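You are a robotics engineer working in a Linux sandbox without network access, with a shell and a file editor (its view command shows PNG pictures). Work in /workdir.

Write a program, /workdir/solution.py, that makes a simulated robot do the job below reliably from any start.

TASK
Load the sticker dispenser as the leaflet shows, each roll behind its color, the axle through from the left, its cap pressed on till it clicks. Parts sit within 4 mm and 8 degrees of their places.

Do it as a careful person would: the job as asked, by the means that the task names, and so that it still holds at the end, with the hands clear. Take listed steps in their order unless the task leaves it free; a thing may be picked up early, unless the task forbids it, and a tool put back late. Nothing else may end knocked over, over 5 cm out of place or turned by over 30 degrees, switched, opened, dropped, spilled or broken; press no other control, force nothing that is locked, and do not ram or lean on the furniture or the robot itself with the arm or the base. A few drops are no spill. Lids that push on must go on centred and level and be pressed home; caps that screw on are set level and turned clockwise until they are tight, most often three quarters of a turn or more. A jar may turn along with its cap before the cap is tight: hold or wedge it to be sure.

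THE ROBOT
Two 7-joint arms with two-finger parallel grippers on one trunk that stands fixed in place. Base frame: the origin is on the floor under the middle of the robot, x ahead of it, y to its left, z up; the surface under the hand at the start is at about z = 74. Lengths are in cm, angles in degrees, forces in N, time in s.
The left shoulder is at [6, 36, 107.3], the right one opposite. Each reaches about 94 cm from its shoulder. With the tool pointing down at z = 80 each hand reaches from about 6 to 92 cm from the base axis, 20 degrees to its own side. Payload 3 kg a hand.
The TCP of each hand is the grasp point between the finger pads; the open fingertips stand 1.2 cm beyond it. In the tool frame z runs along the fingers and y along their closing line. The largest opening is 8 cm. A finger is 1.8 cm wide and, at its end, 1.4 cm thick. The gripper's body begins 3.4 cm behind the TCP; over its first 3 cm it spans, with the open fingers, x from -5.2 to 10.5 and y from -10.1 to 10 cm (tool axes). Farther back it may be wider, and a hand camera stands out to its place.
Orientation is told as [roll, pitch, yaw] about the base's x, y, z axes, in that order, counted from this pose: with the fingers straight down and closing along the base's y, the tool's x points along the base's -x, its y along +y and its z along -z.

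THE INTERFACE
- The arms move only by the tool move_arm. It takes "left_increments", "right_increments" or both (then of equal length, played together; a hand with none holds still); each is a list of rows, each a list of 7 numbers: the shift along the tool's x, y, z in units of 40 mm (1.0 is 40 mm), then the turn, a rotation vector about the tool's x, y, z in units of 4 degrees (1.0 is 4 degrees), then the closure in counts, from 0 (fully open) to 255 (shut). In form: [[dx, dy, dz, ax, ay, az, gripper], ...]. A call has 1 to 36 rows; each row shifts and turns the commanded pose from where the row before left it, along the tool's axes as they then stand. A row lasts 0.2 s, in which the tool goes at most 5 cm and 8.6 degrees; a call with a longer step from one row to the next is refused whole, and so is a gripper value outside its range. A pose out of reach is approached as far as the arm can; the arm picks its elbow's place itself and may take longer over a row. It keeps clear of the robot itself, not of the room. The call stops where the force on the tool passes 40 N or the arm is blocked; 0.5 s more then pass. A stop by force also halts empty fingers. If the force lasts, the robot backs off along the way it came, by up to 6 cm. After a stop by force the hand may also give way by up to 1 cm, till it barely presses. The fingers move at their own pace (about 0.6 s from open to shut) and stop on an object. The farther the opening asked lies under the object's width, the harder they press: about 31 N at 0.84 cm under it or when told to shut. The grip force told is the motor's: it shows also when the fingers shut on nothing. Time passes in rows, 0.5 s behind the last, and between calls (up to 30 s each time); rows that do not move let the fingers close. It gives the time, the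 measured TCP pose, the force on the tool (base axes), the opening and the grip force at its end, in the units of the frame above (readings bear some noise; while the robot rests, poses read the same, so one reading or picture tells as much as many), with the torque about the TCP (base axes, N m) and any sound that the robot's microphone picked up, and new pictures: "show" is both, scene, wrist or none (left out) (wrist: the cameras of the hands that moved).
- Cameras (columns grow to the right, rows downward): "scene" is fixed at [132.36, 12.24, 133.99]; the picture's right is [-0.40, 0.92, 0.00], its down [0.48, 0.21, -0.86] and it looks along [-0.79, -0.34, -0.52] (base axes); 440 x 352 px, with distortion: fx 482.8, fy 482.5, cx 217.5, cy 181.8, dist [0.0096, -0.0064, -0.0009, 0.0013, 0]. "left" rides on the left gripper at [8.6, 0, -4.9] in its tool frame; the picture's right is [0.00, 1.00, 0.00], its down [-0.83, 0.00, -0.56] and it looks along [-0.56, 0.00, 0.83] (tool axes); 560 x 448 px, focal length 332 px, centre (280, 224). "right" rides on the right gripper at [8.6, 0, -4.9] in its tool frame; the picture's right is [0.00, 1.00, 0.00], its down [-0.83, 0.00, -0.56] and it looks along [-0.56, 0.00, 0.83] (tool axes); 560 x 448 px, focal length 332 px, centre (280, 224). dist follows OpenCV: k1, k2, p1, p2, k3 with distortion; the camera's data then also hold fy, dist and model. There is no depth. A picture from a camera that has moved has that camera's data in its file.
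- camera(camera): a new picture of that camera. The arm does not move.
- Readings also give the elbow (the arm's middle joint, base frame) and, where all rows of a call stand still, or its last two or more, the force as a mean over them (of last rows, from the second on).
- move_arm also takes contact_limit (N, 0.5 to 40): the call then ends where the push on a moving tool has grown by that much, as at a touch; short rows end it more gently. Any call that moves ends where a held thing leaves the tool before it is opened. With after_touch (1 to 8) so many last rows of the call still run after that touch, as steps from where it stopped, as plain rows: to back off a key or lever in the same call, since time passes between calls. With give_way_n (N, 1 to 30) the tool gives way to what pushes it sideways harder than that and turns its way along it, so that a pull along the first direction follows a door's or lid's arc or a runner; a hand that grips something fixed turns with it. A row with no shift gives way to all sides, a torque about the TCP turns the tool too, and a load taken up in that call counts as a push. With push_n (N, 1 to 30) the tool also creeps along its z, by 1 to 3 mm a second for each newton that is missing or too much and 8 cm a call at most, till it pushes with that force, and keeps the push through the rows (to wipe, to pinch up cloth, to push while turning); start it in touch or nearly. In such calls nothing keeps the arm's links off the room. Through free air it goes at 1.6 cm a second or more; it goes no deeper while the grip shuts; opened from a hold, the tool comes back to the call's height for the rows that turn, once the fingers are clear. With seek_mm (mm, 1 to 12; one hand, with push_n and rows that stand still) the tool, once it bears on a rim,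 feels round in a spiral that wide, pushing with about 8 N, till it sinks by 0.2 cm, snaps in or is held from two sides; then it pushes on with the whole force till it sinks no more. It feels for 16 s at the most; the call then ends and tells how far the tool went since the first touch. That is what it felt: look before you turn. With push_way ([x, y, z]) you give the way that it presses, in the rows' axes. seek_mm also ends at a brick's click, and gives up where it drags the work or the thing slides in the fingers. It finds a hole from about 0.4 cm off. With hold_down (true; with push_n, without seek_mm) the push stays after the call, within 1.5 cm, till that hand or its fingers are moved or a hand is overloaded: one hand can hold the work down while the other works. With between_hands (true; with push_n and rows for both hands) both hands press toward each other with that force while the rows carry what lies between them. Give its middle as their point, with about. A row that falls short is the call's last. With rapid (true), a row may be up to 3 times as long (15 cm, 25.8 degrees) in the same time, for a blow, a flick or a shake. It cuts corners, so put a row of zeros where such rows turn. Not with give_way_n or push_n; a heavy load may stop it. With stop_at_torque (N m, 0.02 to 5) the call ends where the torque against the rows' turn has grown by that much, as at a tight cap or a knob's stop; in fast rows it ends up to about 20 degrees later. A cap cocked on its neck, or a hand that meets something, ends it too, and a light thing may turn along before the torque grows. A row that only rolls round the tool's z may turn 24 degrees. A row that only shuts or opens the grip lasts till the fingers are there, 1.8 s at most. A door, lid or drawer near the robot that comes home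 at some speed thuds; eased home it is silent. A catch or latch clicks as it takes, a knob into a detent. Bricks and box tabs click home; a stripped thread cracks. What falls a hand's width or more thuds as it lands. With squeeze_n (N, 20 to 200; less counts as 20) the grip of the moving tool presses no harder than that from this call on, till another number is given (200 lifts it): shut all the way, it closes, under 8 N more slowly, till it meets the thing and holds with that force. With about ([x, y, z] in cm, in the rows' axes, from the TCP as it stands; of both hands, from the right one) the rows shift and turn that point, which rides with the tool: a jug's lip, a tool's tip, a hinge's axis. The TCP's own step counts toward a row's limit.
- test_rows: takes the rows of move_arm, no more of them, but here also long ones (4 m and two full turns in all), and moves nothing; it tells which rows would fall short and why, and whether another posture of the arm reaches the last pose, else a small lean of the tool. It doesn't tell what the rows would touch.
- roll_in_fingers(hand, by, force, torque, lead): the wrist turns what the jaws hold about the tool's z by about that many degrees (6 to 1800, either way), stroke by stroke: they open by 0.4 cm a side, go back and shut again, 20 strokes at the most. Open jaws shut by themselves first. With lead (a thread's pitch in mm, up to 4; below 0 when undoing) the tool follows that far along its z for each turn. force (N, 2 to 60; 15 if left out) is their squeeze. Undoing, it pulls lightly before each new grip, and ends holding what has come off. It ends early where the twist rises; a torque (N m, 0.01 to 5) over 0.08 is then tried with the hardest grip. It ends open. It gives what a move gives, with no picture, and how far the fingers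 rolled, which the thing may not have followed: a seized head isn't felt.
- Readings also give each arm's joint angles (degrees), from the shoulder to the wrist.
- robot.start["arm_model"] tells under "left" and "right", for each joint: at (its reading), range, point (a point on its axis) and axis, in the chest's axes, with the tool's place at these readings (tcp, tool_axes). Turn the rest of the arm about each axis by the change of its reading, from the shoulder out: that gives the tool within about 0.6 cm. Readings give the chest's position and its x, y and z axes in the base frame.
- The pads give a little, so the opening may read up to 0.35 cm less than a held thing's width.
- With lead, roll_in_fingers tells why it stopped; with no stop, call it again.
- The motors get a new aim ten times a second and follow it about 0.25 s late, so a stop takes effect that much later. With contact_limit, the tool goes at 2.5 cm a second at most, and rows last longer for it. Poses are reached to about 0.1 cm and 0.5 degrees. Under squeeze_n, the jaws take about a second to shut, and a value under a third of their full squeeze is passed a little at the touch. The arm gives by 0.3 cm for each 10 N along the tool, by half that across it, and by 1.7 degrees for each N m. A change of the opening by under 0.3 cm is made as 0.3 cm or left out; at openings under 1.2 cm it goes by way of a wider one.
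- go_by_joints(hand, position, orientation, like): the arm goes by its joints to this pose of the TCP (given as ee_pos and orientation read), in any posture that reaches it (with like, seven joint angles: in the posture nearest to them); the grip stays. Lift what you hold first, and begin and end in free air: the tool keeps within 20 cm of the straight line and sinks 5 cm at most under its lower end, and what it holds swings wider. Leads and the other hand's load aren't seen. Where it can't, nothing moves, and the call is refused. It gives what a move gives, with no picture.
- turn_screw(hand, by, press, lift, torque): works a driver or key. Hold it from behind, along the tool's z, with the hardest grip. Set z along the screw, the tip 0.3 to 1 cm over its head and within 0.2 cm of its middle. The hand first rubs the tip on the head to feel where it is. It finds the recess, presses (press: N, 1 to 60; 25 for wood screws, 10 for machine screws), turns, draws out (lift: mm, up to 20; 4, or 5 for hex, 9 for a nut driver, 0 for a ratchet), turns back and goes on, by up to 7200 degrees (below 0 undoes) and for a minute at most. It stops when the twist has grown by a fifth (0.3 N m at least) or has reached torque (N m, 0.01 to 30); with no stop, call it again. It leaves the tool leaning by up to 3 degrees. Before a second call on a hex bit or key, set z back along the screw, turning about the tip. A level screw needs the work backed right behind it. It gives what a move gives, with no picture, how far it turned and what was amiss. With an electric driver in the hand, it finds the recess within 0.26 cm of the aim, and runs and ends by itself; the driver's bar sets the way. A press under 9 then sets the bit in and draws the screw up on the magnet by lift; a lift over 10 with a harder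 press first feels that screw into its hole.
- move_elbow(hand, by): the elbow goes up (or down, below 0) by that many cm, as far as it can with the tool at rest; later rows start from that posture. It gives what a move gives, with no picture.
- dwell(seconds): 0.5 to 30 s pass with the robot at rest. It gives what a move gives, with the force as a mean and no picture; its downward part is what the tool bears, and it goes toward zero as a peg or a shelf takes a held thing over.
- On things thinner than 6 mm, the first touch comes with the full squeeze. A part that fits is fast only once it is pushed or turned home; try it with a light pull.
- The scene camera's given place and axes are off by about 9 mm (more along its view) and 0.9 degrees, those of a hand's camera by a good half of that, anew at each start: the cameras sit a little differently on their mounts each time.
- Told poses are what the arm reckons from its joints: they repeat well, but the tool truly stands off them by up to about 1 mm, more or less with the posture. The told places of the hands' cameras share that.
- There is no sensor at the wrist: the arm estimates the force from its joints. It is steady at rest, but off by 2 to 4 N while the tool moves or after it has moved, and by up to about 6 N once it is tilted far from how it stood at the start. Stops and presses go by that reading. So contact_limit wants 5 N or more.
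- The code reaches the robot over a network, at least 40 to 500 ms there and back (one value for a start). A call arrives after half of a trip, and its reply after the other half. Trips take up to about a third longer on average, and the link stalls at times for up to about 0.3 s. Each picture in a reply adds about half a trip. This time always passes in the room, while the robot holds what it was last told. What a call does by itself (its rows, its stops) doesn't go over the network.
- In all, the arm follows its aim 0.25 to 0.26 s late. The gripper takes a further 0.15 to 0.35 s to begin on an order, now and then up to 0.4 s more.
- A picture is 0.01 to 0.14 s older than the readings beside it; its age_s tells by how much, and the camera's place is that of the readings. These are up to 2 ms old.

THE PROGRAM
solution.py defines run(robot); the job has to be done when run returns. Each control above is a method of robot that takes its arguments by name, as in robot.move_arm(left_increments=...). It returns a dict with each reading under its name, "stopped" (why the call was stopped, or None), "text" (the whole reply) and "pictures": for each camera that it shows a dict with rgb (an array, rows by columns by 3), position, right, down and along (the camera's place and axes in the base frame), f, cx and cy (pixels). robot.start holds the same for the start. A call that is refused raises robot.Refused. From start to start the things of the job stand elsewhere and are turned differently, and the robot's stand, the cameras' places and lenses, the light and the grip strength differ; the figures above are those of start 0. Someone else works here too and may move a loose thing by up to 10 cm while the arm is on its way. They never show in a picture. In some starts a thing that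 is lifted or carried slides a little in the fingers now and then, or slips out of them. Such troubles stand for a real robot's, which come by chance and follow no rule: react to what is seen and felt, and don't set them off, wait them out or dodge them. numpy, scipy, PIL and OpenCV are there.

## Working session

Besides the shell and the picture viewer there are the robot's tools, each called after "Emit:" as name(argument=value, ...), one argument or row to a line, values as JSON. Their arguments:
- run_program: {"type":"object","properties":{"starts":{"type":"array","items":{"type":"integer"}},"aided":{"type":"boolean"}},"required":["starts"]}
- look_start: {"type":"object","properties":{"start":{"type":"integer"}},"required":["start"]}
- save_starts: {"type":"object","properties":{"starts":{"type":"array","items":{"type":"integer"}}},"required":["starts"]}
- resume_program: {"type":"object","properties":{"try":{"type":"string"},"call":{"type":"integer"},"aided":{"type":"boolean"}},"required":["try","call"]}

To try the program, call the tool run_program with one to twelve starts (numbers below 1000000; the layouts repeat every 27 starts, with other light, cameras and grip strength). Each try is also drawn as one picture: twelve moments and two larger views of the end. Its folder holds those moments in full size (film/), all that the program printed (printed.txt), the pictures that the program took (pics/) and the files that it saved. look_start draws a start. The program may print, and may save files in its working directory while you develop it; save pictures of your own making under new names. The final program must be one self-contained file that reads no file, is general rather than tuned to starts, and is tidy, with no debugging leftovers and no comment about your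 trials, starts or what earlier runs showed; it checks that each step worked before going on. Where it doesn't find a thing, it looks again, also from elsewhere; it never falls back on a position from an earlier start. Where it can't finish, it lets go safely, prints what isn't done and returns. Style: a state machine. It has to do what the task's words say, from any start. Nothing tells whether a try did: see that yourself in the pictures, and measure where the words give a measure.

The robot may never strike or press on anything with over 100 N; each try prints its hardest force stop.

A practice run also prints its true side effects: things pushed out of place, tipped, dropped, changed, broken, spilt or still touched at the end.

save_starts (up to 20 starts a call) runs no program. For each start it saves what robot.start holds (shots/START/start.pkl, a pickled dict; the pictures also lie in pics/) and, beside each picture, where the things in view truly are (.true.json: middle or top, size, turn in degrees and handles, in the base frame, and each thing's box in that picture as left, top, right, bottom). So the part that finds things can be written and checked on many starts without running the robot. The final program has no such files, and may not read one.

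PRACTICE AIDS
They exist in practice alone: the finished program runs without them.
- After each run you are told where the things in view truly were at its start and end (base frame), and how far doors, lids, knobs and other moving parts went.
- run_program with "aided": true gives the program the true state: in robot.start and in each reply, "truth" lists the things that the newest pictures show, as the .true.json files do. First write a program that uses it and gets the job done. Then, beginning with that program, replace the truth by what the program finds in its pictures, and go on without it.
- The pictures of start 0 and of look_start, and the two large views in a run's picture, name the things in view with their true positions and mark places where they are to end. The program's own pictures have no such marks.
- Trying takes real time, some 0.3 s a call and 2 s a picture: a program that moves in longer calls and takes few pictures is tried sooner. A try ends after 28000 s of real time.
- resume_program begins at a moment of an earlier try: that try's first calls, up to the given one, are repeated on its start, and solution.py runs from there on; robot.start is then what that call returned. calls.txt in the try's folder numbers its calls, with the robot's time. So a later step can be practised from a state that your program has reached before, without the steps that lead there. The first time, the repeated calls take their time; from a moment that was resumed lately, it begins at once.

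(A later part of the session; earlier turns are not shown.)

```bash
cd /workdir && cat src/d_bench.py
```

```text
# How far a fit may shift and turn a thing.
ON_TABLE = (1, 1, 0.002, 0.005, 0.005, 10)
UPRIGHT = (1, 1, 0.5, 0.15, 0.15, 10)
ANYHOW = (1, 1, 1, 10, 10, 10)
IN_PLACE = (0.2, 0.2, 0.15, 1, 1, 1)
IN_FINGERS = (0.5, 0.04, 0.5, 0.4, 8, 0.4)
# The marks by which a thing counts as seen: where it should be, where it may be, and anywhere.
FOUND, SURE, BEYOND_DOUBT = 0.17, 0.25, 0.39
# The table's given height, and by how much pictures may deceive about it: rounded edges make things look lower.
LEVEL, LEVEL_DOUBT = 74.0, (-0.3, 0.1)
TRUNK = (block((-40, 18), span(50), (0, 76)) + block((-40, 5), span(10), (0, 150))
         + Solids(shift(6, span(36), 60) @ ALONG_Z, [(55, 8, 8)] * 2, [True] * 2))
HALF_TURN = turn(Z, [0, 180])
SPINS = turn(X, np.arange(0, 360, 15))

# A tool pose in a part's axes, the width that the fingers find there, the opening with which they come,
# and the offsets from that pose which they make good as they close.
Grasp = collections.namedtuple("Grasp", "pose width opening cost offsets", defaults=[0, shift([0])])
# How a part is put at a site: its seat there, the offsets from the seat by which it comes, the opening to let go.
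Placing = collections.namedtuple("Placing", "grasps seat way play backing", defaults=[None])
# How the other hand takes the thrust meanwhile: ways of its tool in the dispenser's axes, and its opening.
Backing = collections.namedtuple("Backing", "ways opening")


def pointing(x, y, z, yaw=0, tilt=0):
    """A tool pose. At yaw 0 its camera is on the -x side; tilt swings the fingers toward the camera's side."""
    return shift(x, y, z) @ turn(Z, yaw) @ turn(Y, tilt) @ FINGERS_DOWN


def fingertips(tilt):
    """How far the fingertips reach below the TCP."""
    return 1.21 * np.cos(np.radians(tilt)) + 0.9 * abs(np.sin(np.radians(tilt)))


def way(*offsets):
    return shift(*np.transpose(offsets))


class Thing(Body):
    """Something on the bench.

    rests: how it may stand on the table, first the way that it is laid out. first_look: its shape as it is lit there.
    """

    def __init__(self, name, shape, rests=(shift(),)):
        super().__init__(shape, None, ON_TABLE)
        self.name, self.rests, self.first_look = name, rests, shape


class Part(Thing):
    """A thing to be put in its place.

    likeness: the turns that leave it as it is. lookalikes: those that only move its holes. fitting: how it is put in.
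    turnings: how it is laid down anew where it lies wrong for that, the last step first.
    holds: further grasps, good only for getting it out to free ground.
    doubt: the distance and angle by which a picture of it in the fingers may deceive; None if it tells nothing.
    """

    def __init__(self, name, shape, rests, likeness, fitting, turnings=(), holds=(), doubt=None, lookalikes=(0,)):
        super().__init__(name, shape, rests)
        self.likeness, self.fitting, self.turnings = likeness.reshape(-1, 4, 4), fitting, turnings
        self.holds, self.doubt, self.lookalikes, self.seated = holds, doubt, turn(X, lookalikes), False

    def is_at(self, poses):
        return any(within(alike, pose, 0.6, 8) for alike in self.pose @ self.likeness for pose in poses)


def backing_at(x, opening):
    """The fingertips come down outside of a point on the axle's line and move in against it."""
    tools = [pointing(0, 0, -0.3, yaw, tilt) @ shift(-0.9 if yaw else 0.9, 0, -1.15)
             for yaw, tilt in ((0, -30), (0, -15), (180, 20), (0, -2), (180, 3), (180, 40))]
    point = shift(x, AXLE_Y, AXLE_Z) @ turn(Z, 180 * (x > 0))
    return Backing(np.array([point @ way((-1.5, 0, 9), (-1.5, 0, 0), (0, 0, 0)) @ tool for tool in tools]), opening)


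def laying(grasps, rest, play, lean=0, gap=0.1):
    """A part is set down on the table, leaning by so much from the rest into which it then drops."""
    return Placing(grasps, rest, way((0, 0, 7), (0, 0, gap)) @ turn(Y, lean), play)


def frame_part():
    by_cradle = [Grasp(pointing(0, AXLE_Y, 2.68, yaw, tilt), 4.86, 6.4, abs(tilt) / 10)
                 for yaw in (0, 180) for tilt in (0, -10, 10)]
    by_ribs = [Grasp(pointing(0, AXLE_Y, 3.0, yaw, tilt), 5.04, 5.7, 1 + abs(tilt) / 10)
               for yaw in (-90, 90) for tilt in (0, -8, 8)]
    return Part("frame", frame_shape(), [shift()], shift(),
                Placing(by_cradle + by_ribs, shift(), way((0, 0, 11), (0, 0, 0)), 5.9))


def plate_part(name, x):
    upright = [Grasp(pointing(0, 0, 2.5, yaw, tilt), 7.0, 8, abs(tilt - 5) / 20)
               for yaw in (0, 180) for tilt in (5, -10, 20, 32)]
    flat = [Grasp(pointing(fingertips(90 - abs(tilt)) - 0.2, 0, z, yaw, tilt), 7.0, 8, cost)
            for z, yaw, tilt, cost in ((2.5, 180, -46, 0), (1.1, 0, 69, 1))]
    holds = [Grasp(turn(X, spin) @ shift(0, 0, z) @ turn(Y, tilt) @ pointing(0, 0, out), width, 8, width - 7 + z / 3)
             for spin, width in ((0, 7), (90, 7.4), (180, 7), (270, 7.4))
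             for z, tilt, out in ((0, 0, 2.5), (0, 25, 2.2), (0, 50, 1.7), (0, 70, 1.35), (0, 90, 1), (2.6, 90, 1))]
    holds += [Grasp(turn(X, spin) @ pointing(0, 0, 3.3, 90), 0.4, 2.5, 1) for spin in range(0, 360, 30)]
    rests = [shift(0, 0, 4.3), shift(0, 0, 3.7), shift(0, 0, 0.2) @ ALONG_Z]
    part = Part(name, plate_shape("grey or pale"), rests, HALF_TURN,
                Placing(upright, shift(x, AXLE_Y, 4.9), way((0, 0, 9), (0, 0, 2.3), (0, 0, 0)), 7.9),
                [laying(flat, rests[1], 8)], holds, (0.5, 6), (0, 90, 180, 270))
    part.first_look = plate_shape("grey")
    return part


def roll_part(tint):
    on_edge = [Grasp(pointing(0, 0, 0.65, yaw), 5.55, 7.2, 0, shift(0, 0, [0, 0.25])) for yaw in (0, 180)]
    flat = [Grasp(pointing(0.75, 0, 0, 0, 65), 5.55, 7.2)]
    holds = [Grasp(turn(Y, tilt) @ pointing(0, 0, 0.7), 5.55, 6.6) for tilt in range(0, 181, 18)]
    holds += [Grasp(pointing(0, 0, 2.4, 90), 2.5, 3.6, 0.5)]
    rests = [shift(0, 0, 3.7), shift(0, 0, 2.8), shift(0, 0, 1.25) @ ALONG_Z]
    return Part(tint + " roll", roll_shape(tint), rests, HALF_TURN[:, None] @ SPINS,
                Placing(on_edge, shift(BAYS[tint], AXLE_Y, 4.35), way((0, 0, 8), (0, 0, 0.42)), 6.6),
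                [laying(flat, rests[1], 6.8, -8, 0.3)], holds, (0.6, 20))


def axle_part():
    by_head = [Grasp(pointing(-7.05, 0, 0.03, yaw, tilt), 2.15, 3.8, cost, shift(0, 0, [0, 0.35]))
               for yaw, tilt, cost in ((180, 9, 0), (180, 18, 0.3), (180, 1, 0.5), (0, 0, 1))]
    holds = [Grasp(pointing(x, 0, 0.6, yaw, tilt), 1.0, 2.8, abs(x + 2) / 8)
             for x in (-4.5, -2, 1, 4) for yaw in (0, 180) for tilt in (0, -25, 25, 50)]
    return Part("axle", axle_shape(), [shift(0, 0, 2.28), shift(0, 0, 0.8) @ turn(Y, 2.7)], SPINS,
                Placing(by_head, shift(-0.22, AXLE_Y, AXLE_Z),
                        way((0, 0, 10), (-15.5, 0, 7), (-15.5, 0, 0), (0, 0, 0)), 3.4, backing_at(WALL_X + 0.1, 3)),
                holds=holds)


def cap_part():
    lying = [Grasp(pointing(0.55, 0, 0.55, yaw, tilt), 2.15, 3.8, cost)
             for yaw, tilt, cost in ((180, -15, 0), (0, 15, 0), (180, -2, 0.3), (0, 2, 0.3))]
    holds = [Grasp(turn(Z, yaw) @ turn(Y, tilt) @ pointing(0, 0, 0.7), 2.15, 3.2, 0, turn(Z, [0, -25, 25]))
             for yaw in (0, 180) for tilt in range(-90, 91, 30)]
    holds += [Grasp(pointing(0, 0, 0.9, yaw), 2.0, 3.2, 0.3) for yaw in (-90, 90)]
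    rests = [shift(0, 0, 1) @ ALONG_Z, shift(0, 0, 1.1)]
    return Part("cap", cap_shape(), rests, SPINS,
                Placing(lying, shift(WALL_X + 1, AXLE_Y, AXLE_Z), way((2.5, 0, 7), (2.5, 0, 0), (0, 0, 0)), 3.4,
                        backing_at(-7.8, 0)),
                [laying([Grasp(end @ pointing(0.7, 0, 0, 0, 68), 2.15, 4)], rests[1] @ end, 3, -24, 0.55)
                 for end in HALF_TURN], holds)


def bar_part():
    """A bar that lies with its holes to the sides is stood on end, and from there taken by its other faces."""
    lying = [Grasp(turn(Z, yaw) @ pointing(x, 0, 1.25, 0, tilt), 1.35, 3.4, cost)
             for yaw in (0, 180) for x, tilt, cost in ((0, 0, 0), (4, 10, 1), (4, 22, 1.2))]
    holds = [Grasp(turn(X, spin) @ pointing(x, 0, 0.9, 0, tilt), 1.35, 3, abs(x) / 8)
             for spin in (0, 90) for x in steps(5, 2.5) for tilt in (0, -25, 25, 50)]
    rests = [shift(0, 0, 0.7), shift(0, 0, 6.6) @ ALONG_Z]
    return Part("guide bar", bar_shape(), rests, HALF_TURN[:, None] @ turn(X, [0, 180]),
                Placing(lying, shift(0, PIN_Y, 3.3), way((0, 0, 8), (0, 0, 2.1), (0, 0, 1.2)), 1.75),
                [laying([Grasp(turn(X, spin) @ pointing(4.8, 0, 0.85, 180, -20), 1.35, 4)], rest, 4)
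                 for spin, rest in zip((0, 90), rests)], holds, (0.2, 2.5), (0, 90))


class Bench:
    """What is known of the table and the things on it."""

    def __init__(self):
        self.level = LEVEL
        self.frame, self.leaflet = frame_part(), Thing("leaflet", leaflet_shape())
        self.plates = [plate_part("left plate", -SLOT_X), plate_part("right plate", SLOT_X)]
        self.rolls = [roll_part(tint) for tint in BAYS]
        self.axle, self.cap, self.bar = axle_part(), cap_part(), bar_part()
        self.parts = [*self.plates, *self.rolls, self.axle, self.cap, self.bar]
        self.in_order = [self.frame, *self.parts]
        self.things = [self.frame, self.leaflet, *self.rolls, *self.plates, self.axle, self.cap, self.bar]
        self.clear()

    def clear(self):
        self.holders = self.bounds = self.margins = Solids()
        for thing in self.things:
            thing.pose = None

    def seat(self, part):
        """From now on the part belongs to the frame."""
        self.frame.shape.take_in(part.shape.solids.at(part.fitting.seat))
        part.seated, part.pose = True, None

    def solids(self, *left_out):
        return sum((thing.shape.solids.at(thing.pose) for thing in self.things
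                    if thing.pose is not None and not thing.hand and thing not in left_out), self.holders)

    def obstacles(self, *left_out):
        return self.solids(*left_out) + self.bounds + TRUNK + block(span(200), span(200), (0, self.level - 0.15))

    def on_table(self, middle, yaw):
        return shift(middle[0], middle[1], self.level) @ turn(Z, yaw)

    def ground(self, step, middle=(65, -5), reach=50):
        """Points of the table within reach of the middle."""
        spots = grid(steps(reach, step), steps(reach, step), [0]) + [middle[0], middle[1], self.level]
        return spots[self.margins.distance(spots) > 0]

    def find(self, thing, views):
        """Looks in the pictures for a thing as it is laid out. Tells whether it is there."""
        step, screens = 1.0 if thing is self.leaflet else 0.6, self.solids(thing)
        body = Body(thing.first_look, None, UPRIGHT)
        poses = resting_poses(body.shape, thing.rests[0], self.ground(step), views, screens, step)
        thing.mark = best_of(body, ranked(body, poses, views), views, screens, tries=4)
        thing.pose = thing.home = body.pose if thing.mark >= FOUND else None
        return thing.pose is not None

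    def locate(self, part, views, last, spots):
        """Gives a part the pose, the last one or any over the spots, that the pictures speak for. Returns its mark."""
        screens = self.solids(part)
        for view in views:
            view.discount(screens + self.margins, self.level)

        def guess(poses, slack, tries, weight=1.0):
            part.slack = slack
            mark = best_of(part, poses, views, screens, tries, (8, 6, 4, 3, 2, 2, 1.5))
            core = carry(part.pose, part.shape.patches[0][1])
            free = np.median(screens.distance(core)) > 0.15 and self.margins.distance(core * [1, 1, 0]).max() > 0
            return mark * weight * (free or slack is IN_PLACE), part.pose

        table = block(span(200), span(200), (0, self.level))
        guesses = [guess(tumbled_poses(part, spots, views, screens + table), ANYHOW, 8), guess(last[None], ANYHOW, 1)]
        guesses += [guess(ranked(part, resting_poses(part.shape, rest, spots, views, screens, 0.6), views),
                          ON_TABLE, 4, 1.1) for rest in part.rests]
        guesses += [guess(pose[None], ANYHOW, 1) for _, pose in guesses[2:]]
        if part is self.frame:
            guesses.append(guess(self.on_table(where(last), heading(last))[None], ON_TABLE, 1, 1.25))
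        else:
            guesses.append(guess(self.way_in(part)[::-1], IN_PLACE, 15, 1.25))
        mark, pose = max(guesses, key=FIRST)
        self.dbg = [round(g[0], 2) for g in guesses]
        alikes = [Body(part.shape, alike, ANYHOW) for alike in pose @ part.lookalikes]
        for alike in alikes:
            fit([(view, alike, screens) for view in views], [alike], (4, 3, 2, 2, 1.5))
        self.dbg += [[round(g.support, 2) for g in alikes]]
        part.pose = self.at_rest(part, max(alikes, key=operator.attrgetter("support")).pose)
        self.is_reversed(part, views)
        return mark

    def at_rest(self, part, pose):
        """A part's pose, set square on the table if it is nearly so."""
        for rest, alike, lookalike in itertools.product(part.rests, part.likeness, part.lookalikes):
            rest = rest @ alike @ lookalike
            resting = self.on_table(where(pose), heading(pose @ inverse(rest))) @ rest
            if within(pose, resting, 0.3, 2.5):
                return resting
        return pose

    def is_reversed(self, part, views):
        """Whether a part is the cap and has its bore at the other end than was thought; if so, that is put right."""
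        if part is not self.cap:
            return False
        here, there = (bore_shown(pose, views, self.solids(part)) for pose in part.pose @ HALF_TURN)
        if there > here:
            part.pose = part.pose @ turn(Z, 180)
        return there > here

    def refit(self, thing, poses, view, slack, reaches=(7, 5, 3, 2, 2, 2)):
        """Gives a thing the best of some poses, if the picture shows it at one of them. Tells whether it does."""
        held, screens, before, thing.slack = view.hand.load, self.solids(thing), thing.pose, slack
        if held not in (None, thing):
            screens += held.shape.solids.at(held.placed(view))
        thing.mark = best_of(thing, ranked(thing, poses, [view]), [view], screens, 2, reaches)
        if thing.mark < FOUND:
            thing.pose = before
        return thing.mark >= FOUND

    def track(self, thing, view):
        """Finds a thing anew near where it was. Tells whether it is there."""
        tries = grid(steps(0.75, 0.25), steps(0.75, 0.25), steps(6, 2) * max(1, 4 / thing.shape.radius))
        poses = shift(*(where(thing.pose) + tries * [1, 1, 0]).T) @ turn(Z, tries[:, 2]) @ attitude(thing.pose)
        return self.refit(thing, poses, view, ON_TABLE)

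    def regauge(self, part, view):
        """Gives a held part a new pose if it plainly lies otherwise in the fingers than was thought."""
        if not part.doubt:
            return
        tries, before, part.slack = grid(steps(1.2, 0.12), steps(1.2, 0.12), steps(18, 2)), part.pose, IN_FINGERS
        poses = shift(tries[:, 0], 0, tries[:, 1]) @ turn(Y, tries[:, 2]) @ before
        poses = poses[np.argsort(-edge_marks(part, poses, [view], 3))]
        still, part.mark = (best_of(part, guesses, [view], Solids(), 3, (12, 8, 6, 4, 3, 3))
                            for guesses in (before[None], poses))
        if part.mark < max(SURE, still - 0.02) or within(part.pose, before, *part.doubt):
            part.pose = before

    def sits(self, part, view):
        """Whether the picture shows a part in its place."""
        seat = self.frame.pose @ part.fitting.seat
        return self.refit(part, seat @ shift(steps(0.4, 0.2)), view, IN_PLACE) and part.is_at([seat])

    def way_in(self, part):
        """The poses through which a part passes on the last stretch to its place."""
        return self.frame.pose @ between(part.fitting.way[-2], shift(), 40) @ part.fitting.seat

    def lay_out(self, views):
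        """Works out the stand and the tray from the parts in them, and how far the job's share of the bench goes."""
        stand, tray = (np.mean([where(part.pose) for part in parts], 0) for parts in (self.plates, self.rolls))
        yaw = heading(self.plates[0].pose)
        row = self.on_table(stand, yaw + 180 * round((heading(self.leaflet.pose) - yaw) / 180))
        self.holders = (block(span(3.5), span(3.5), (0, 0.5)) + block(span(3), span(2.7), (0, 1.9))).at(row)
        for side in self.on_table(tray, yaw) @ HALF_TURN:
            self.holders += block(span(9), (0, 3.1), (-2, 0)).at(side @ shift(0, 0, 0.47) @ turn(X, 30))
        (tray_x, _, _), (_, back, _) = carry(inverse(row), np.array([tray, where(self.leaflet.pose)]))
        onward = -np.sign(tray_x)
        wall = block(span(150), (back + 20, back + 60), (-80, 150))
        self.bounds = (wall + block((21 * onward, 90 * onward), span(60), (-1, 30))).at(row)
        edge = Body(table_edge_shape(), None, UPRIGHT)
        best_of(edge, ranked(edge, row @ shift(tray_x / 2, np.arange(-45, -6, 0.2)), views), views, self.solids())
        front = where(inverse(row) @ edge.pose)[1]
        under = (-self.level - 1, 0.6)
        self.margins = (block(span(150), (front - 90, front), under) + block(span(150), (back + 4, back + 90), under)
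                        + block((tray_x - 11 * onward, tray_x - 90 * onward), span(90), under)
                        + block((21 * onward, 150 * onward), span(90), under)).at(row)
        self.margins += block(span(22), (0, 20), under).at(self.leaflet.pose)

    def add_cradle(self):
        cradle = block(span(5.5), span(1.5), (0, 0.5)) + block(span(4.5), span(1.0), (0, 1.7))
        self.holders += cradle.at(self.on_table(where(self.axle.pose), heading(self.axle.pose)))


def calibrate_on_fingers(hand, views):
    """Finds how a hand's camera really sits from where it sees the open fingers. Tells whether it does."""
    hand.table_colour = np.median(np.concatenate([view.colours[~view.glare][::9] for view in views]), 0)
    pads = Body(PADS, shift(), (0.5, 0.5, 0.5, 0.01, 0.01, 0.01), hand)
    offsets = grid(steps(1.5, 0.08), steps(1.5, 0.08), steps(2.7, 0.15)) @ MOUNT[:3, :3].T
    hand.mount.pose = MOUNT
    mark = best_of(pads, ranked(pads, shift(*offsets.T), views), views, Solids(), tries=1)
    hand.mount.pose = inverse(pads.pose) @ MOUNT
    return mark >= SURE


def calibrate(bench, views, reaches):
    """Fits the cameras' mounts, the table's height and the things found so far to all the pictures at once."""
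    hands = {view.hand: Body(PADS, shift(), ON_TABLE, view.hand) for view in views}
    things = [thing for thing in bench.things if thing.pose is not None and thing is not bench.leaflet]
    sightings = [(view, hands[view.hand], Solids()) for view in views]
    sightings += [(view, thing, bench.solids(thing)) for view in views for thing in things]
    for thing in things:
        thing.slack = UPRIGHT
    fit(sightings, [hand.mount for hand in hands] + things, reaches)
    level = np.median([where(thing.pose)[2] - where(thing.rests[0])[2] for thing in things])
    bench.level = level - np.clip(level - LEVEL, *LEVEL_DOUBT)
    for thing in things:
        yaw = heading(thing.pose @ inverse(thing.rests[0]))
        thing.pose = thing.home = bench.on_table(where(thing.pose), yaw) @ thing.rests[0]
    around = carry(bench.frame.pose, grid(steps(14, 1), steps(12, 1), [0]))
    for hand in hands:
        colours = [[hand.table_colour] * 50]
        for view in views:
            pixels = view.project(around)
            bare = view.shows(pixels) & ~bench.solids().hide(around, where(view.camera)) & (view.hand is hand)
            colours.append(view.read(view.colours, pixels[bare & ~view.read(view.glare, pixels)]))
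        hand.table_colour = np.median(np.concatenate(colours), 0)
```

```bash
cd /workdir && cat src/e_plan.py src/f_hand.py
```

```text
HOVER, LIFT = 9, 12
EASY = np.array([(-140, -75, -140, 48, -140, 18, -185), (140, 75, 140, 155, 140, 150, 95)])


@dataclasses.dataclass
class Choice:
    """A part's trip. hold is the tool's pose in the part's axes, origin the part's pose as it was taken."""

    part: Part
    placing: Placing
    site: np.ndarray
    hand: object
    grasp: Grasp
    hold: np.ndarray
    backing: int
    origin: np.ndarray = None
    tries: int = 0

    @property
    def pick(self):
        return self.part.pose @ self.hold


def gripper_balls(opening):
    """Balls (x, y, z, radius) in the tool's axes that enclose the gripper with some room to spare."""
    def across(*offsets):
        return np.outer((-1, 1), opening / 2 + np.array(offsets)).ravel()
    return np.vstack([grid(span(0.85), across(0.05, 1.32), [1.1], [0.15]), grid([0], across(0.7), [0.2], [0.9]),
                      grid([0], across(1.5), [-2.3], [1.3]), grid(span(1.4), steps(9.6, 2.4), [-3.9], [1.1]),
                      grid([0], steps(8, 4), [-8.5], [3.2]), grid([0], [0], (-14, -20, -26), [5.8]),
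                      [(-3.6, 0, -6.3, 2.9), (5, 0, -7, 2.8), (9.2, 0, -6.6, 3.4)]])


def arm_balls(hand, joints, opening):
    """The middles and radii of balls that enclose a gripper, its load and its forearm."""
    tool, points, axes = hand.kinematics.forward(joints)
    balls = gripper_balls(opening)
    if hand.load:
        balls = np.r_[balls, np.insert(carry(hand.load.pose, hand.load.shape.edges(X + Y)[0][::6]), 3, 0.8, 1)]
    forearm = np.linspace(points[..., 3, :], points[..., 5, :], 6, axis=-2)
    housing = forearm[..., 3:, :] - 8.5 * axes[..., 5:6, :]
    return (np.concatenate([carry(tool, balls[:, :3]), forearm, housing], -2),
            np.r_[balls[:, 3], [8.5] * 6, 5.5, 5.5, 8])


def clearance(obstacles, middles, radii):
    return (obstacles.distance(middles) - radii).min(-1)


def tightness(room):
    """The cost of having so little room."""
    return np.where(room > 0, np.maximum(0, 1 - room / 1.5) ** 2, np.inf)


def strain(hand, joints):
    """The cost of a posture: it grows toward the joints' limits."""
    cost = ((np.maximum(0, np.maximum(EASY[0] - joints, joints - EASY[1])) / 10) ** 2).sum(-1)
    allowed = ((joints > hand.kinematics.low + 4) & (joints < hand.kinematics.high - 4)).all(-1)
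    return np.where(allowed, cost, np.inf)


def from_above(tools):
    return (tools[..., 2, 2] < -0.3) & (abs(tools[..., 2, 1]) < 0.4)


def outlook(eye, target, yaw):
    """The tool pose that sets the camera at the eye, looking at the target."""
    x, y, z = turn(Z, -yaw)[:3, :3] @ np.subtract(target, eye)
    camera = shift(*eye) @ turn(Z, yaw) @ turn(X, np.degrees(np.arctan2(y, -z)))
    camera = camera @ turn(Y, -np.degrees(np.arctan2(x, np.hypot(y, z)))) @ FINGERS_DOWN @ turn(Z, 90)
    return camera @ inverse(MOUNT)


def lookout(hand, tool):
    """The tool's pose, set more upright if it leans so far that its camera would miss what lies under it."""
    if -0.45 < tool[2, 0] < 0.75:
        return tool
    tilts, yaws = grid((0, 25 * np.sign(tool[2, 0])), (0, -30, 30)).T
    poses = pointing(*where(tool), heading(tool @ turn(Z, 90)) - 90 + yaws, tilts)
    return poses[strain(hand, hand.kinematics.solve(poses)).argmin()]


class Planner:
    """Chooses where the dispenser stands, which hand takes a part and how, and the ways through the air."""

    def __init__(self, bench, hands):
        self.bench, self.hands, self.tried = bench, hands, collections.Counter()

    def other(self, hand):
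        return self.hands[hand is self.hands[0]]

    def parked(self, hand):
        return block(span(12), span(11), (-4, 50)).at(shift(*where(hand.park)))

    def rate(self, hand, poses, opening, obstacles):
        """The cost of a hand's passing through rows of poses (the last but two axes), and its balls there."""
        joints = hand.kinematics.solve(poses)
        costs = strain(hand, joints).max(-1)
        middles, radii = arm_balls(hand, np.nan_to_num(joints), opening)
        able = np.isfinite(costs)
        costs[able] += tightness(clearance(obstacles, middles[able], radii).min(-1))
        return costs, middles, radii

    def backings(self, hand, backing, sites, obstacles, middles, radii):
        """The cost and the number of the best way to back the work at each site, beside the other hand's balls."""
        costs, own, own_radii = self.rate(hand, sites[:, None, None] @ backing.ways, backing.opening, obstacles)
        own, others = own[..., own_radii > 2.5, None, :], middles[:, None, :, None][..., radii > 2.5, :]
        needed = np.add.outer(own_radii[own_radii > 2.5], radii[radii > 2.5])
        costs += tightness(np.min([(np.linalg.norm(own[:, :, k] - others[:, :, m], axis=-1) - needed).min((-1, -2))
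                                   for k, m in ((-1, -3), (-1, -1), (0, -1))], 0))
        return costs.min(1), costs.argmin(1)

    def puttings(self, hand, placing, grasp, sites, obstacles):
        """The cost of a placing at each site, and the number of the way by which the other hand backs it."""
        helper, poses = self.other(hand), sites[:, None] @ placing.way @ placing.seat @ grasp.pose
        costs, middles, radii = self.rate(hand, poses, placing.play, obstacles + self.parked(helper))
        backings, able = np.zeros(len(sites), int), np.isfinite(costs)
        if placing.backing:
            more, backings[able] = self.backings(helper, placing.backing, sites[able], obstacles, middles[able], radii)
            costs[able] += more
        return costs + grasp.cost, backings

    def takings(self, hand, part, grasp, obstacles):
        """The poses from above that give a grasp of a part, each with its cost and the arm's balls."""
        picks = part.pose @ part.likeness[:, None] @ grasp.offsets @ grasp.pose
        offsets, picks = np.nonzero(from_above(picks))[1], picks[from_above(picks)]
        costs, middles, radii = self.rate(hand, raised(picks[:, None], [0, LIFT / 4, LIFT]), grasp.opening,
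                                          obstacles + self.parked(self.other(hand)))
        costs += 10 * abs(picks[:, 2, 1]) + (offsets > 0)
        return [(picks[k], costs[k], middles[k, 0], radii) for k in np.flatnonzero(np.isfinite(costs))]

    def choose(self, part, placing, sites, extra=0):
        """The best way to take a part to one of the sites, which may have extra costs; None if there is none."""
        bench, options = self.bench, [(np.inf, None)]
        beside = bench.obstacles(part, bench.frame) if placing is part.fitting else bench.obstacles(part)
        for hand, grasp in itertools.product(self.hands, placing.grasps):
            takings = self.takings(hand, part, grasp, bench.obstacles(part))
            if takings:
                costs, backings = self.puttings(hand, placing, grasp, sites, beside)
                costs += extra + 2 * max(0, self.tried[hand, id(grasp)] - 1)
                k = costs.argmin()
                options += [(costs[k] + cost + np.sum(np.divide(apart(hand.pose, pick), (100, 300))),
                             Choice(part, placing, sites[k], hand, grasp, inverse(part.pose) @ pick, backings[k]))
                            for pick, cost, _, _ in takings]
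        choice = min(options, key=FIRST)[1]
        if choice:
            self.tried[choice.hand, id(choice.grasp)] += 1
        return choice

    def ease(self, part, sites):
        """The least cost of fitting a part, in its turn, for the dispenser at each of the sites."""
        bench, never = self.bench, np.full(len(sites), np.inf)
        built = bench.in_order[:bench.in_order.index(part)]
        dispenser = sum((other.shape.solids.at(other.fitting.seat) for other in built), Solids())
        obstacles = bench.obstacles(part, *built)

        def taking(hand, grasp):
            return np.min([never] + [cost + tightness(clearance(dispenser, carry(inverse(sites), middles), radii))
                                     for _, cost, middles, radii in self.takings(hand, part, grasp, obstacles)], 0)

        turns = itertools.product(self.hands, part.turnings[0].grasps if part is bench.cap else ())
        turned, least = np.min([never] + [taking(hand, grasp) for hand, grasp in turns], 0), never
        for hand, grasp in itertools.product(self.hands, part.fitting.grasps):
            costs = np.minimum(turned, taking(hand, grasp))
            able = np.isfinite(costs)
            costs[able] += self.puttings(hand, part.fitting, grasp, sites[able], obstacles)[0]
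            least = np.minimum(least, costs)
        return least

    def free_sites(self, part, halves, step, yaws):
        """Poses on the table with free ground of the given half sizes, and their costs: the front edge is shunned."""
        bench = self.bench
        spots = grid(np.arange(36, 80, step), steps(32, step), [bench.level])
        taken = bench.solids(part) + bench.margins
        spots = spots[taken.distance(spots) > min(halves)]
        sites = (shift(*spots.T)[:, None] @ turn(Z, np.arange(0, 360, yaws))).reshape(-1, 4, 4)
        ground = carry(sites, grid(*(np.linspace(*span(half), 5) for half in halves), [0.5]))
        room, to_brink = taken.distance(ground).min(-1), bench.margins[:1].distance(ground).min(-1)
        costs = tightness((room - 1.2) / 2) + 3 * np.exp(-to_brink / 4)
        return sites[np.isfinite(costs)], costs[np.isfinite(costs)]

    def site(self):
        """The place for the dispenser where all parts are easiest to put in; where it stands if that will do."""
        bench, frame = self.bench, self.bench.frame
        sites, costs = self.free_sites(frame, (7.5, 5.5), 2, 15)
        if within(frame.pose, bench.on_table(where(frame.pose), heading(frame.pose)), 0.3, 2):
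            sites, costs = np.r_[[frame.pose], sites], np.r_[-3, costs]
        for part, kept in ((bench.axle, 400), (bench.cap, 150), (frame, 80), *((part, 40) for part in bench.parts[:5]),
                           (bench.bar, 1)):
            more = self.ease(part, sites)
            if part is frame:
                more[np.all(sites == frame.pose, (1, 2))] = 0
            best = np.argsort(costs + more)[:kept]
            sites, costs = sites[best], (costs + more)[best]
        self.cost = costs[0]
        return sites[0] if np.isfinite(costs[0]) else None

    def laying_down(self, part, placing, sequels):
        """The best way to lay a part down on free ground, where one of the sequels (hand, grasp, cost) can take it."""
        obstacles = self.bench.obstacles(part)
        if not any(self.takings(hand, part, grasp, obstacles) for hand in self.hands for grasp in placing.grasps):
            return None
        sites, costs = self.free_sites(part, carry(placing.seat, part.shape.points).max(0)[:2] + (1.5, 2.4), 3, 30)
        costs += np.linalg.norm(where(sites) - where(part.pose), axis=1) / 30
        costs += 6 * np.exp(-(self.bench.solids(part) + self.bench.bounds).distance(where(sites) + 6 * Z) / 5)
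        near = np.argsort(costs)[:900]
        sites, costs, then = sites[near], costs[near], np.full(len(near), 50.0)
        for hand, grasp, cost in sequels:
            picks = placing.seat @ part.likeness @ grasp.pose
            picks = picks[from_above(picks) & (abs(picks[:, 2, 1]) < 0.14)]
            for pick in picks[::1 + len(picks) // 6]:
                then = np.minimum(then, cost + self.rate(hand, raised((sites @ pick)[:, None], [0, LIFT]),
                                                         grasp.opening + 1.5, obstacles)[0])
        return self.choose(part, placing, sites, costs + then)

    def as_it_lies(self, part):
        """A placing that takes a part by its easiest hold and sets it down in the same attitude; None if there is none."""
        obstacles = self.bench.obstacles(part)
        takings = [(cost + grasp.cost, pick, grasp) for hand in self.hands for grasp in part.holds
                   for pick, cost, _, _ in self.takings(hand, part, grasp, obstacles)]
        if not takings:
            return None
        _, pick, grasp = min(takings, key=FIRST)
        seat, balls = attitude(pick @ inverse(grasp.pose)), gripper_balls(grasp.opening)
        lowest = min(carry(seat, part.shape.points)[:, 2].min(),
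                     (carry(seat @ grasp.pose, balls[:, :3])[:, 2] - balls[:, 3]).min())
        return laying([grasp], raised(seat, -lowest), grasp.opening)

    def turning(self, part):
        """The best way to lay down a part that cannot be fitted from where and how it lies."""
        bench, sequels = self.bench, []
        for hand, grasp in itertools.product(self.hands, part.fitting.grasps):
            costs, _ = self.puttings(hand, part.fitting, grasp, bench.frame.pose[None],
                                     bench.obstacles(part, bench.frame))
            sequels += [(hand, grasp, cost) for cost in costs[np.isfinite(costs)]]
        for placing in part.turnings:
            choice = self.laying_down(part, placing, sequels)
            if choice:
                return choice
            sequels += [(hand, grasp, 10) for hand in self.hands for grasp in placing.grasps]
        placing = self.as_it_lies(part)
        return placing and self.laying_down(part, placing, sequels)

    def dragging(self, part):
        """A hand and two poses between which its shut fingers can drag a part toward open ground; else None."""
        bench, middle, outline = self.bench, where(part.pose), carry(part.pose, part.shape.edges(X + Y)[0])
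        ways = where(turn(Z, np.arange(0, 360, 20))[:, None] @ shift([3, 6, 9])).reshape(-1, 3)
        taken, footprint = bench.solids(part) + bench.margins, outline * [1, 1, 0] + (bench.level + 0.3) * Z
        bumps = np.maximum(0.1 - taken.distance(outline + np.linspace(ways / 8, ways, 8)[:, :, None]), 0).max((0, 2))
        crowding = bumps + 3 * np.exp(-taken.distance(footprint + ways[:, None]).min(-1) / 2)
        spots = np.r_[[middle], middle + 0.6 * (outline - middle)[::len(outline) // 12]]
        turns = grid(np.arange(0, 360, 30), (0, -28, 28)).T
        starts = (shift(*spots.T)[:, None] @ pointing(0, 0, 0.5, *turns) @ shift(0, 0, -1.2)).reshape(-1, 4, 4)
        options = [(np.inf, None)]
        for hand, k in itertools.product(self.hands, np.argsort(crowding)[:8]):
            poses = way(HOVER * Z, 0 * Z, ways[k] / 2, ways[k]) @ starts[:, None]
            costs = self.rate(hand, poses, 0, bench.obstacles(part) + self.parked(self.other(hand)))[0]
            costs += np.linalg.norm(where(starts) - middle, axis=1) / 2 + 5 * crowding[k]
            costs += 10 * np.maximum(0, starts[:, :3, 2] @ unit(ways[k]))
            options.append((costs.min(), (hand, *poses[costs.argmin(), 1::2])))
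        return min(options, key=FIRST)[1]

    def vantages(self, point):
        """A few hands and poses that give pictures of the table round a point from different sides."""
        target = np.array([*point[:2], self.bench.level])
        slants, yaws = grid((0, 1, 2), np.arange(0, 360, 22.5)).T
        poses = np.array([outlook(target + turn(Z, yaw)[:3, :3] @ (-15 - 7 * slant, 0, 29 - 2 * slant), target, yaw)
                          for slant, yaw in zip(slants, yaws)])
        costs = np.array([self.rate(hand, poses[:, None], 8, self.bench.obstacles() + self.parked(self.other(hand)))[0]
                          for hand in self.hands]) + 4 * slants
        chosen = []
        while len(chosen) < 4 and np.isfinite(costs.min()):
            side, k = np.unravel_index(costs.argmin(), costs.shape)
            chosen.append((side, k))
            costs += 20 * tightness((abs((yaws - yaws[k] + 180) % 360 - 180) - 30) / 40)
        return [(self.hands[side], poses[k]) for side, k in sorted(chosen)]

    def routes(self, hand, goal):
        """Yields lists of (pose, joints) by which a hand can swing to the goal through free air, the shortest first."""
        obstacles = self.bench.obstacles()
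        ends = (where(hand.pose) + where(goal)) / 2
        halfway = hand.kinematics.forward((hand.joints + np.nan_to_num(hand.kinematics.solve(goal))) / 2)[0]
        halfway = shift(*ends - where(halfway)) @ halfway
        lists = [[*first, *middle, *last, goal] for first in ([], [raised(hand.pose, 10)], [raised(hand.pose, 22)])
                 for middle in ([], [raised(halfway, 5)], [raised(halfway, 18)], [hand.park])
                 for last in ([], [raised(goal, 10)], [raised(goal, 22)])]
        for berth, poses in itertools.product((1.5, 0.2), sorted(lists, key=len)):
            stops = hand.kinematics.solve(np.array(poses))
            if not np.isfinite(strain(hand, stops)).all():
                continue
            path = np.linspace(np.r_[[hand.joints], stops[:-1]], stops, 24)
            tips = where(hand.kinematics.forward(path)[0])
            astray = np.linalg.norm(tips - np.linspace(tips[0], tips[-1], 24), axis=-1).max()
            sunk = (np.minimum(tips[0, :, 2], tips[-1, :, 2]) - tips[..., 2]).max()
            room = clearance(obstacles, *arm_balls(hand, path, hand.gap))
            if astray < 18 and sunk < 4 and room.min() > np.clip(min(room[0, 0], room[-1, -1]) - 0.2, -0.2, berth):
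                yield list(zip(poses, stops))


TOUCH = 12


class Setback(Exception):
    """A step that did not work out."""


class Hand:
    """One arm with its gripper and camera.

    pose is where the tool is read to be, aim where it was last sent, trail the way by which it came from free air.
    """

    def __init__(self, robot, side, park):
        self.robot, self.side, self.park = robot, side, park
        self.kinematics = Kinematics(robot.start, side)
        self.mount = Body(None, MOUNT, [0.5] * 6, self)
        self.table_colour = self.load = None
        self.sounds = []
        self.note(robot.start)
        self.aim, self.opening, self.trail = self.pose, 8, []

    def note(self, reply):
        spin = Rotation.from_euler("xyz", reply[self.side + "_orientation"], degrees=True).as_rotvec()
        self.pose = twist(reply[self.side + "_ee_pos"], spin) @ FINGERS_DOWN
        self.joints = np.array(reply[self.side + "_joint angles"])
        self.gap = reply[self.side + "_finger_gap"]
        self.force = np.array(reply[self.side + "_wrist_force"])
        self.sounds += [reply["heard"]] if reply.get("heard") else []

    def look(self):
        return View(self, self.robot.camera(camera=self.side)["pictures"][self.side], self.gap)

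    def rows(self, goal, count):
        poses = np.r_[[self.aim], between(self.aim, goal, count)]
        closure = round(255 * (1 - self.opening / 8))
        return [[*(where(step) / 4).tolist(), *(np.degrees(rotvec(step)) / 4).tolist(), closure]
                for step in inverse(poses[:-1]) @ poses[1:]]

    def slide(self, goal, stride=2.5, **limits):
        """Moves the tool straight to the goal."""
        distance, angle = apart(self.aim, goal)
        move(self.robot, {self: goal}, int(np.clip(np.ceil(max(distance / stride, angle / 5)), 1, 36)), **limits)

    def feel(self, goal, stride=0.5):
        """Moves the tool slowly toward the goal till it touches something. Returns how far it is short."""
        self.slide(goal, stride, contact_limit=TOUCH)
        return apart(self.pose, goal)[0]

    def advance(self, goal, leeway=0.4):
        """Feels its way to the goal, in among the things."""
        self.trail.append(self.aim)
        if self.feel(goal) > leeway:
            raise Setback(f"the {self.side} hand met something on its way")

    def withdraw(self):
        while self.trail:
            self.slide(self.trail[-1], 1.5)
            self.trail.pop()

    def settle(self, goal):
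        """Takes up what the arm lags behind its aim."""
        for _ in range(3):
            distance, angle = apart(self.pose, goal)
            if distance + angle / 8 < 0.08:
                break
            self.aim = self.pose
            self.slide(goal)

    def grip(self, opening):
        self.opening = opening
        self.slide(self.aim)

    def swing(self, goal, joints, splits=2):
        """Goes to the goal by the joints, in shorter stages if the robot finds the way too long."""
        angles = Rotation.from_matrix((goal @ FINGERS_DOWN)[:3, :3]).as_euler("xyz", degrees=True)
        try:
            reply = self.robot.go_by_joints(hand=self.side, position=where(goal).tolist(),
                                            orientation=angles.tolist(), like=joints.tolist())
        except self.robot.Refused:
            if not splits:
                raise
            halfway = (self.joints + joints) / 2
            self.swing(self.kinematics.forward(halfway)[0], halfway, splits - 1)
            return self.swing(goal, joints, splits - 1)
        self.note(self.robot.dwell(seconds=0.5))
        self.aim = self.pose if reply["stopped"] else goal
        if reply["stopped"]:
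            raise Setback(reply["stopped"])


def move(robot, goals, count, **limits):
    """Moves one or both hands straight to their goals in so many rows. Any stop but a touch is a setback."""
    rows = {hand.side + "_increments": hand.rows(goal, count) for hand, goal in goals.items()}
    reply = robot.move_arm(**rows, **limits)
    unreached = "out of reach" in reply["text"]
    for hand, goal in goals.items():
        hand.note(reply)
        hand.aim = hand.pose if reply["stopped"] or unreached or "push_n" in limits else goal
    if reply["stopped"] and "as was asked" not in reply["stopped"]:
        raise Setback(reply["stopped"])
    if unreached and not all(within(hand.pose, goal, 0.5, 3) for hand, goal in goals.items()):
        raise Setback("a pose is out of reach")
```

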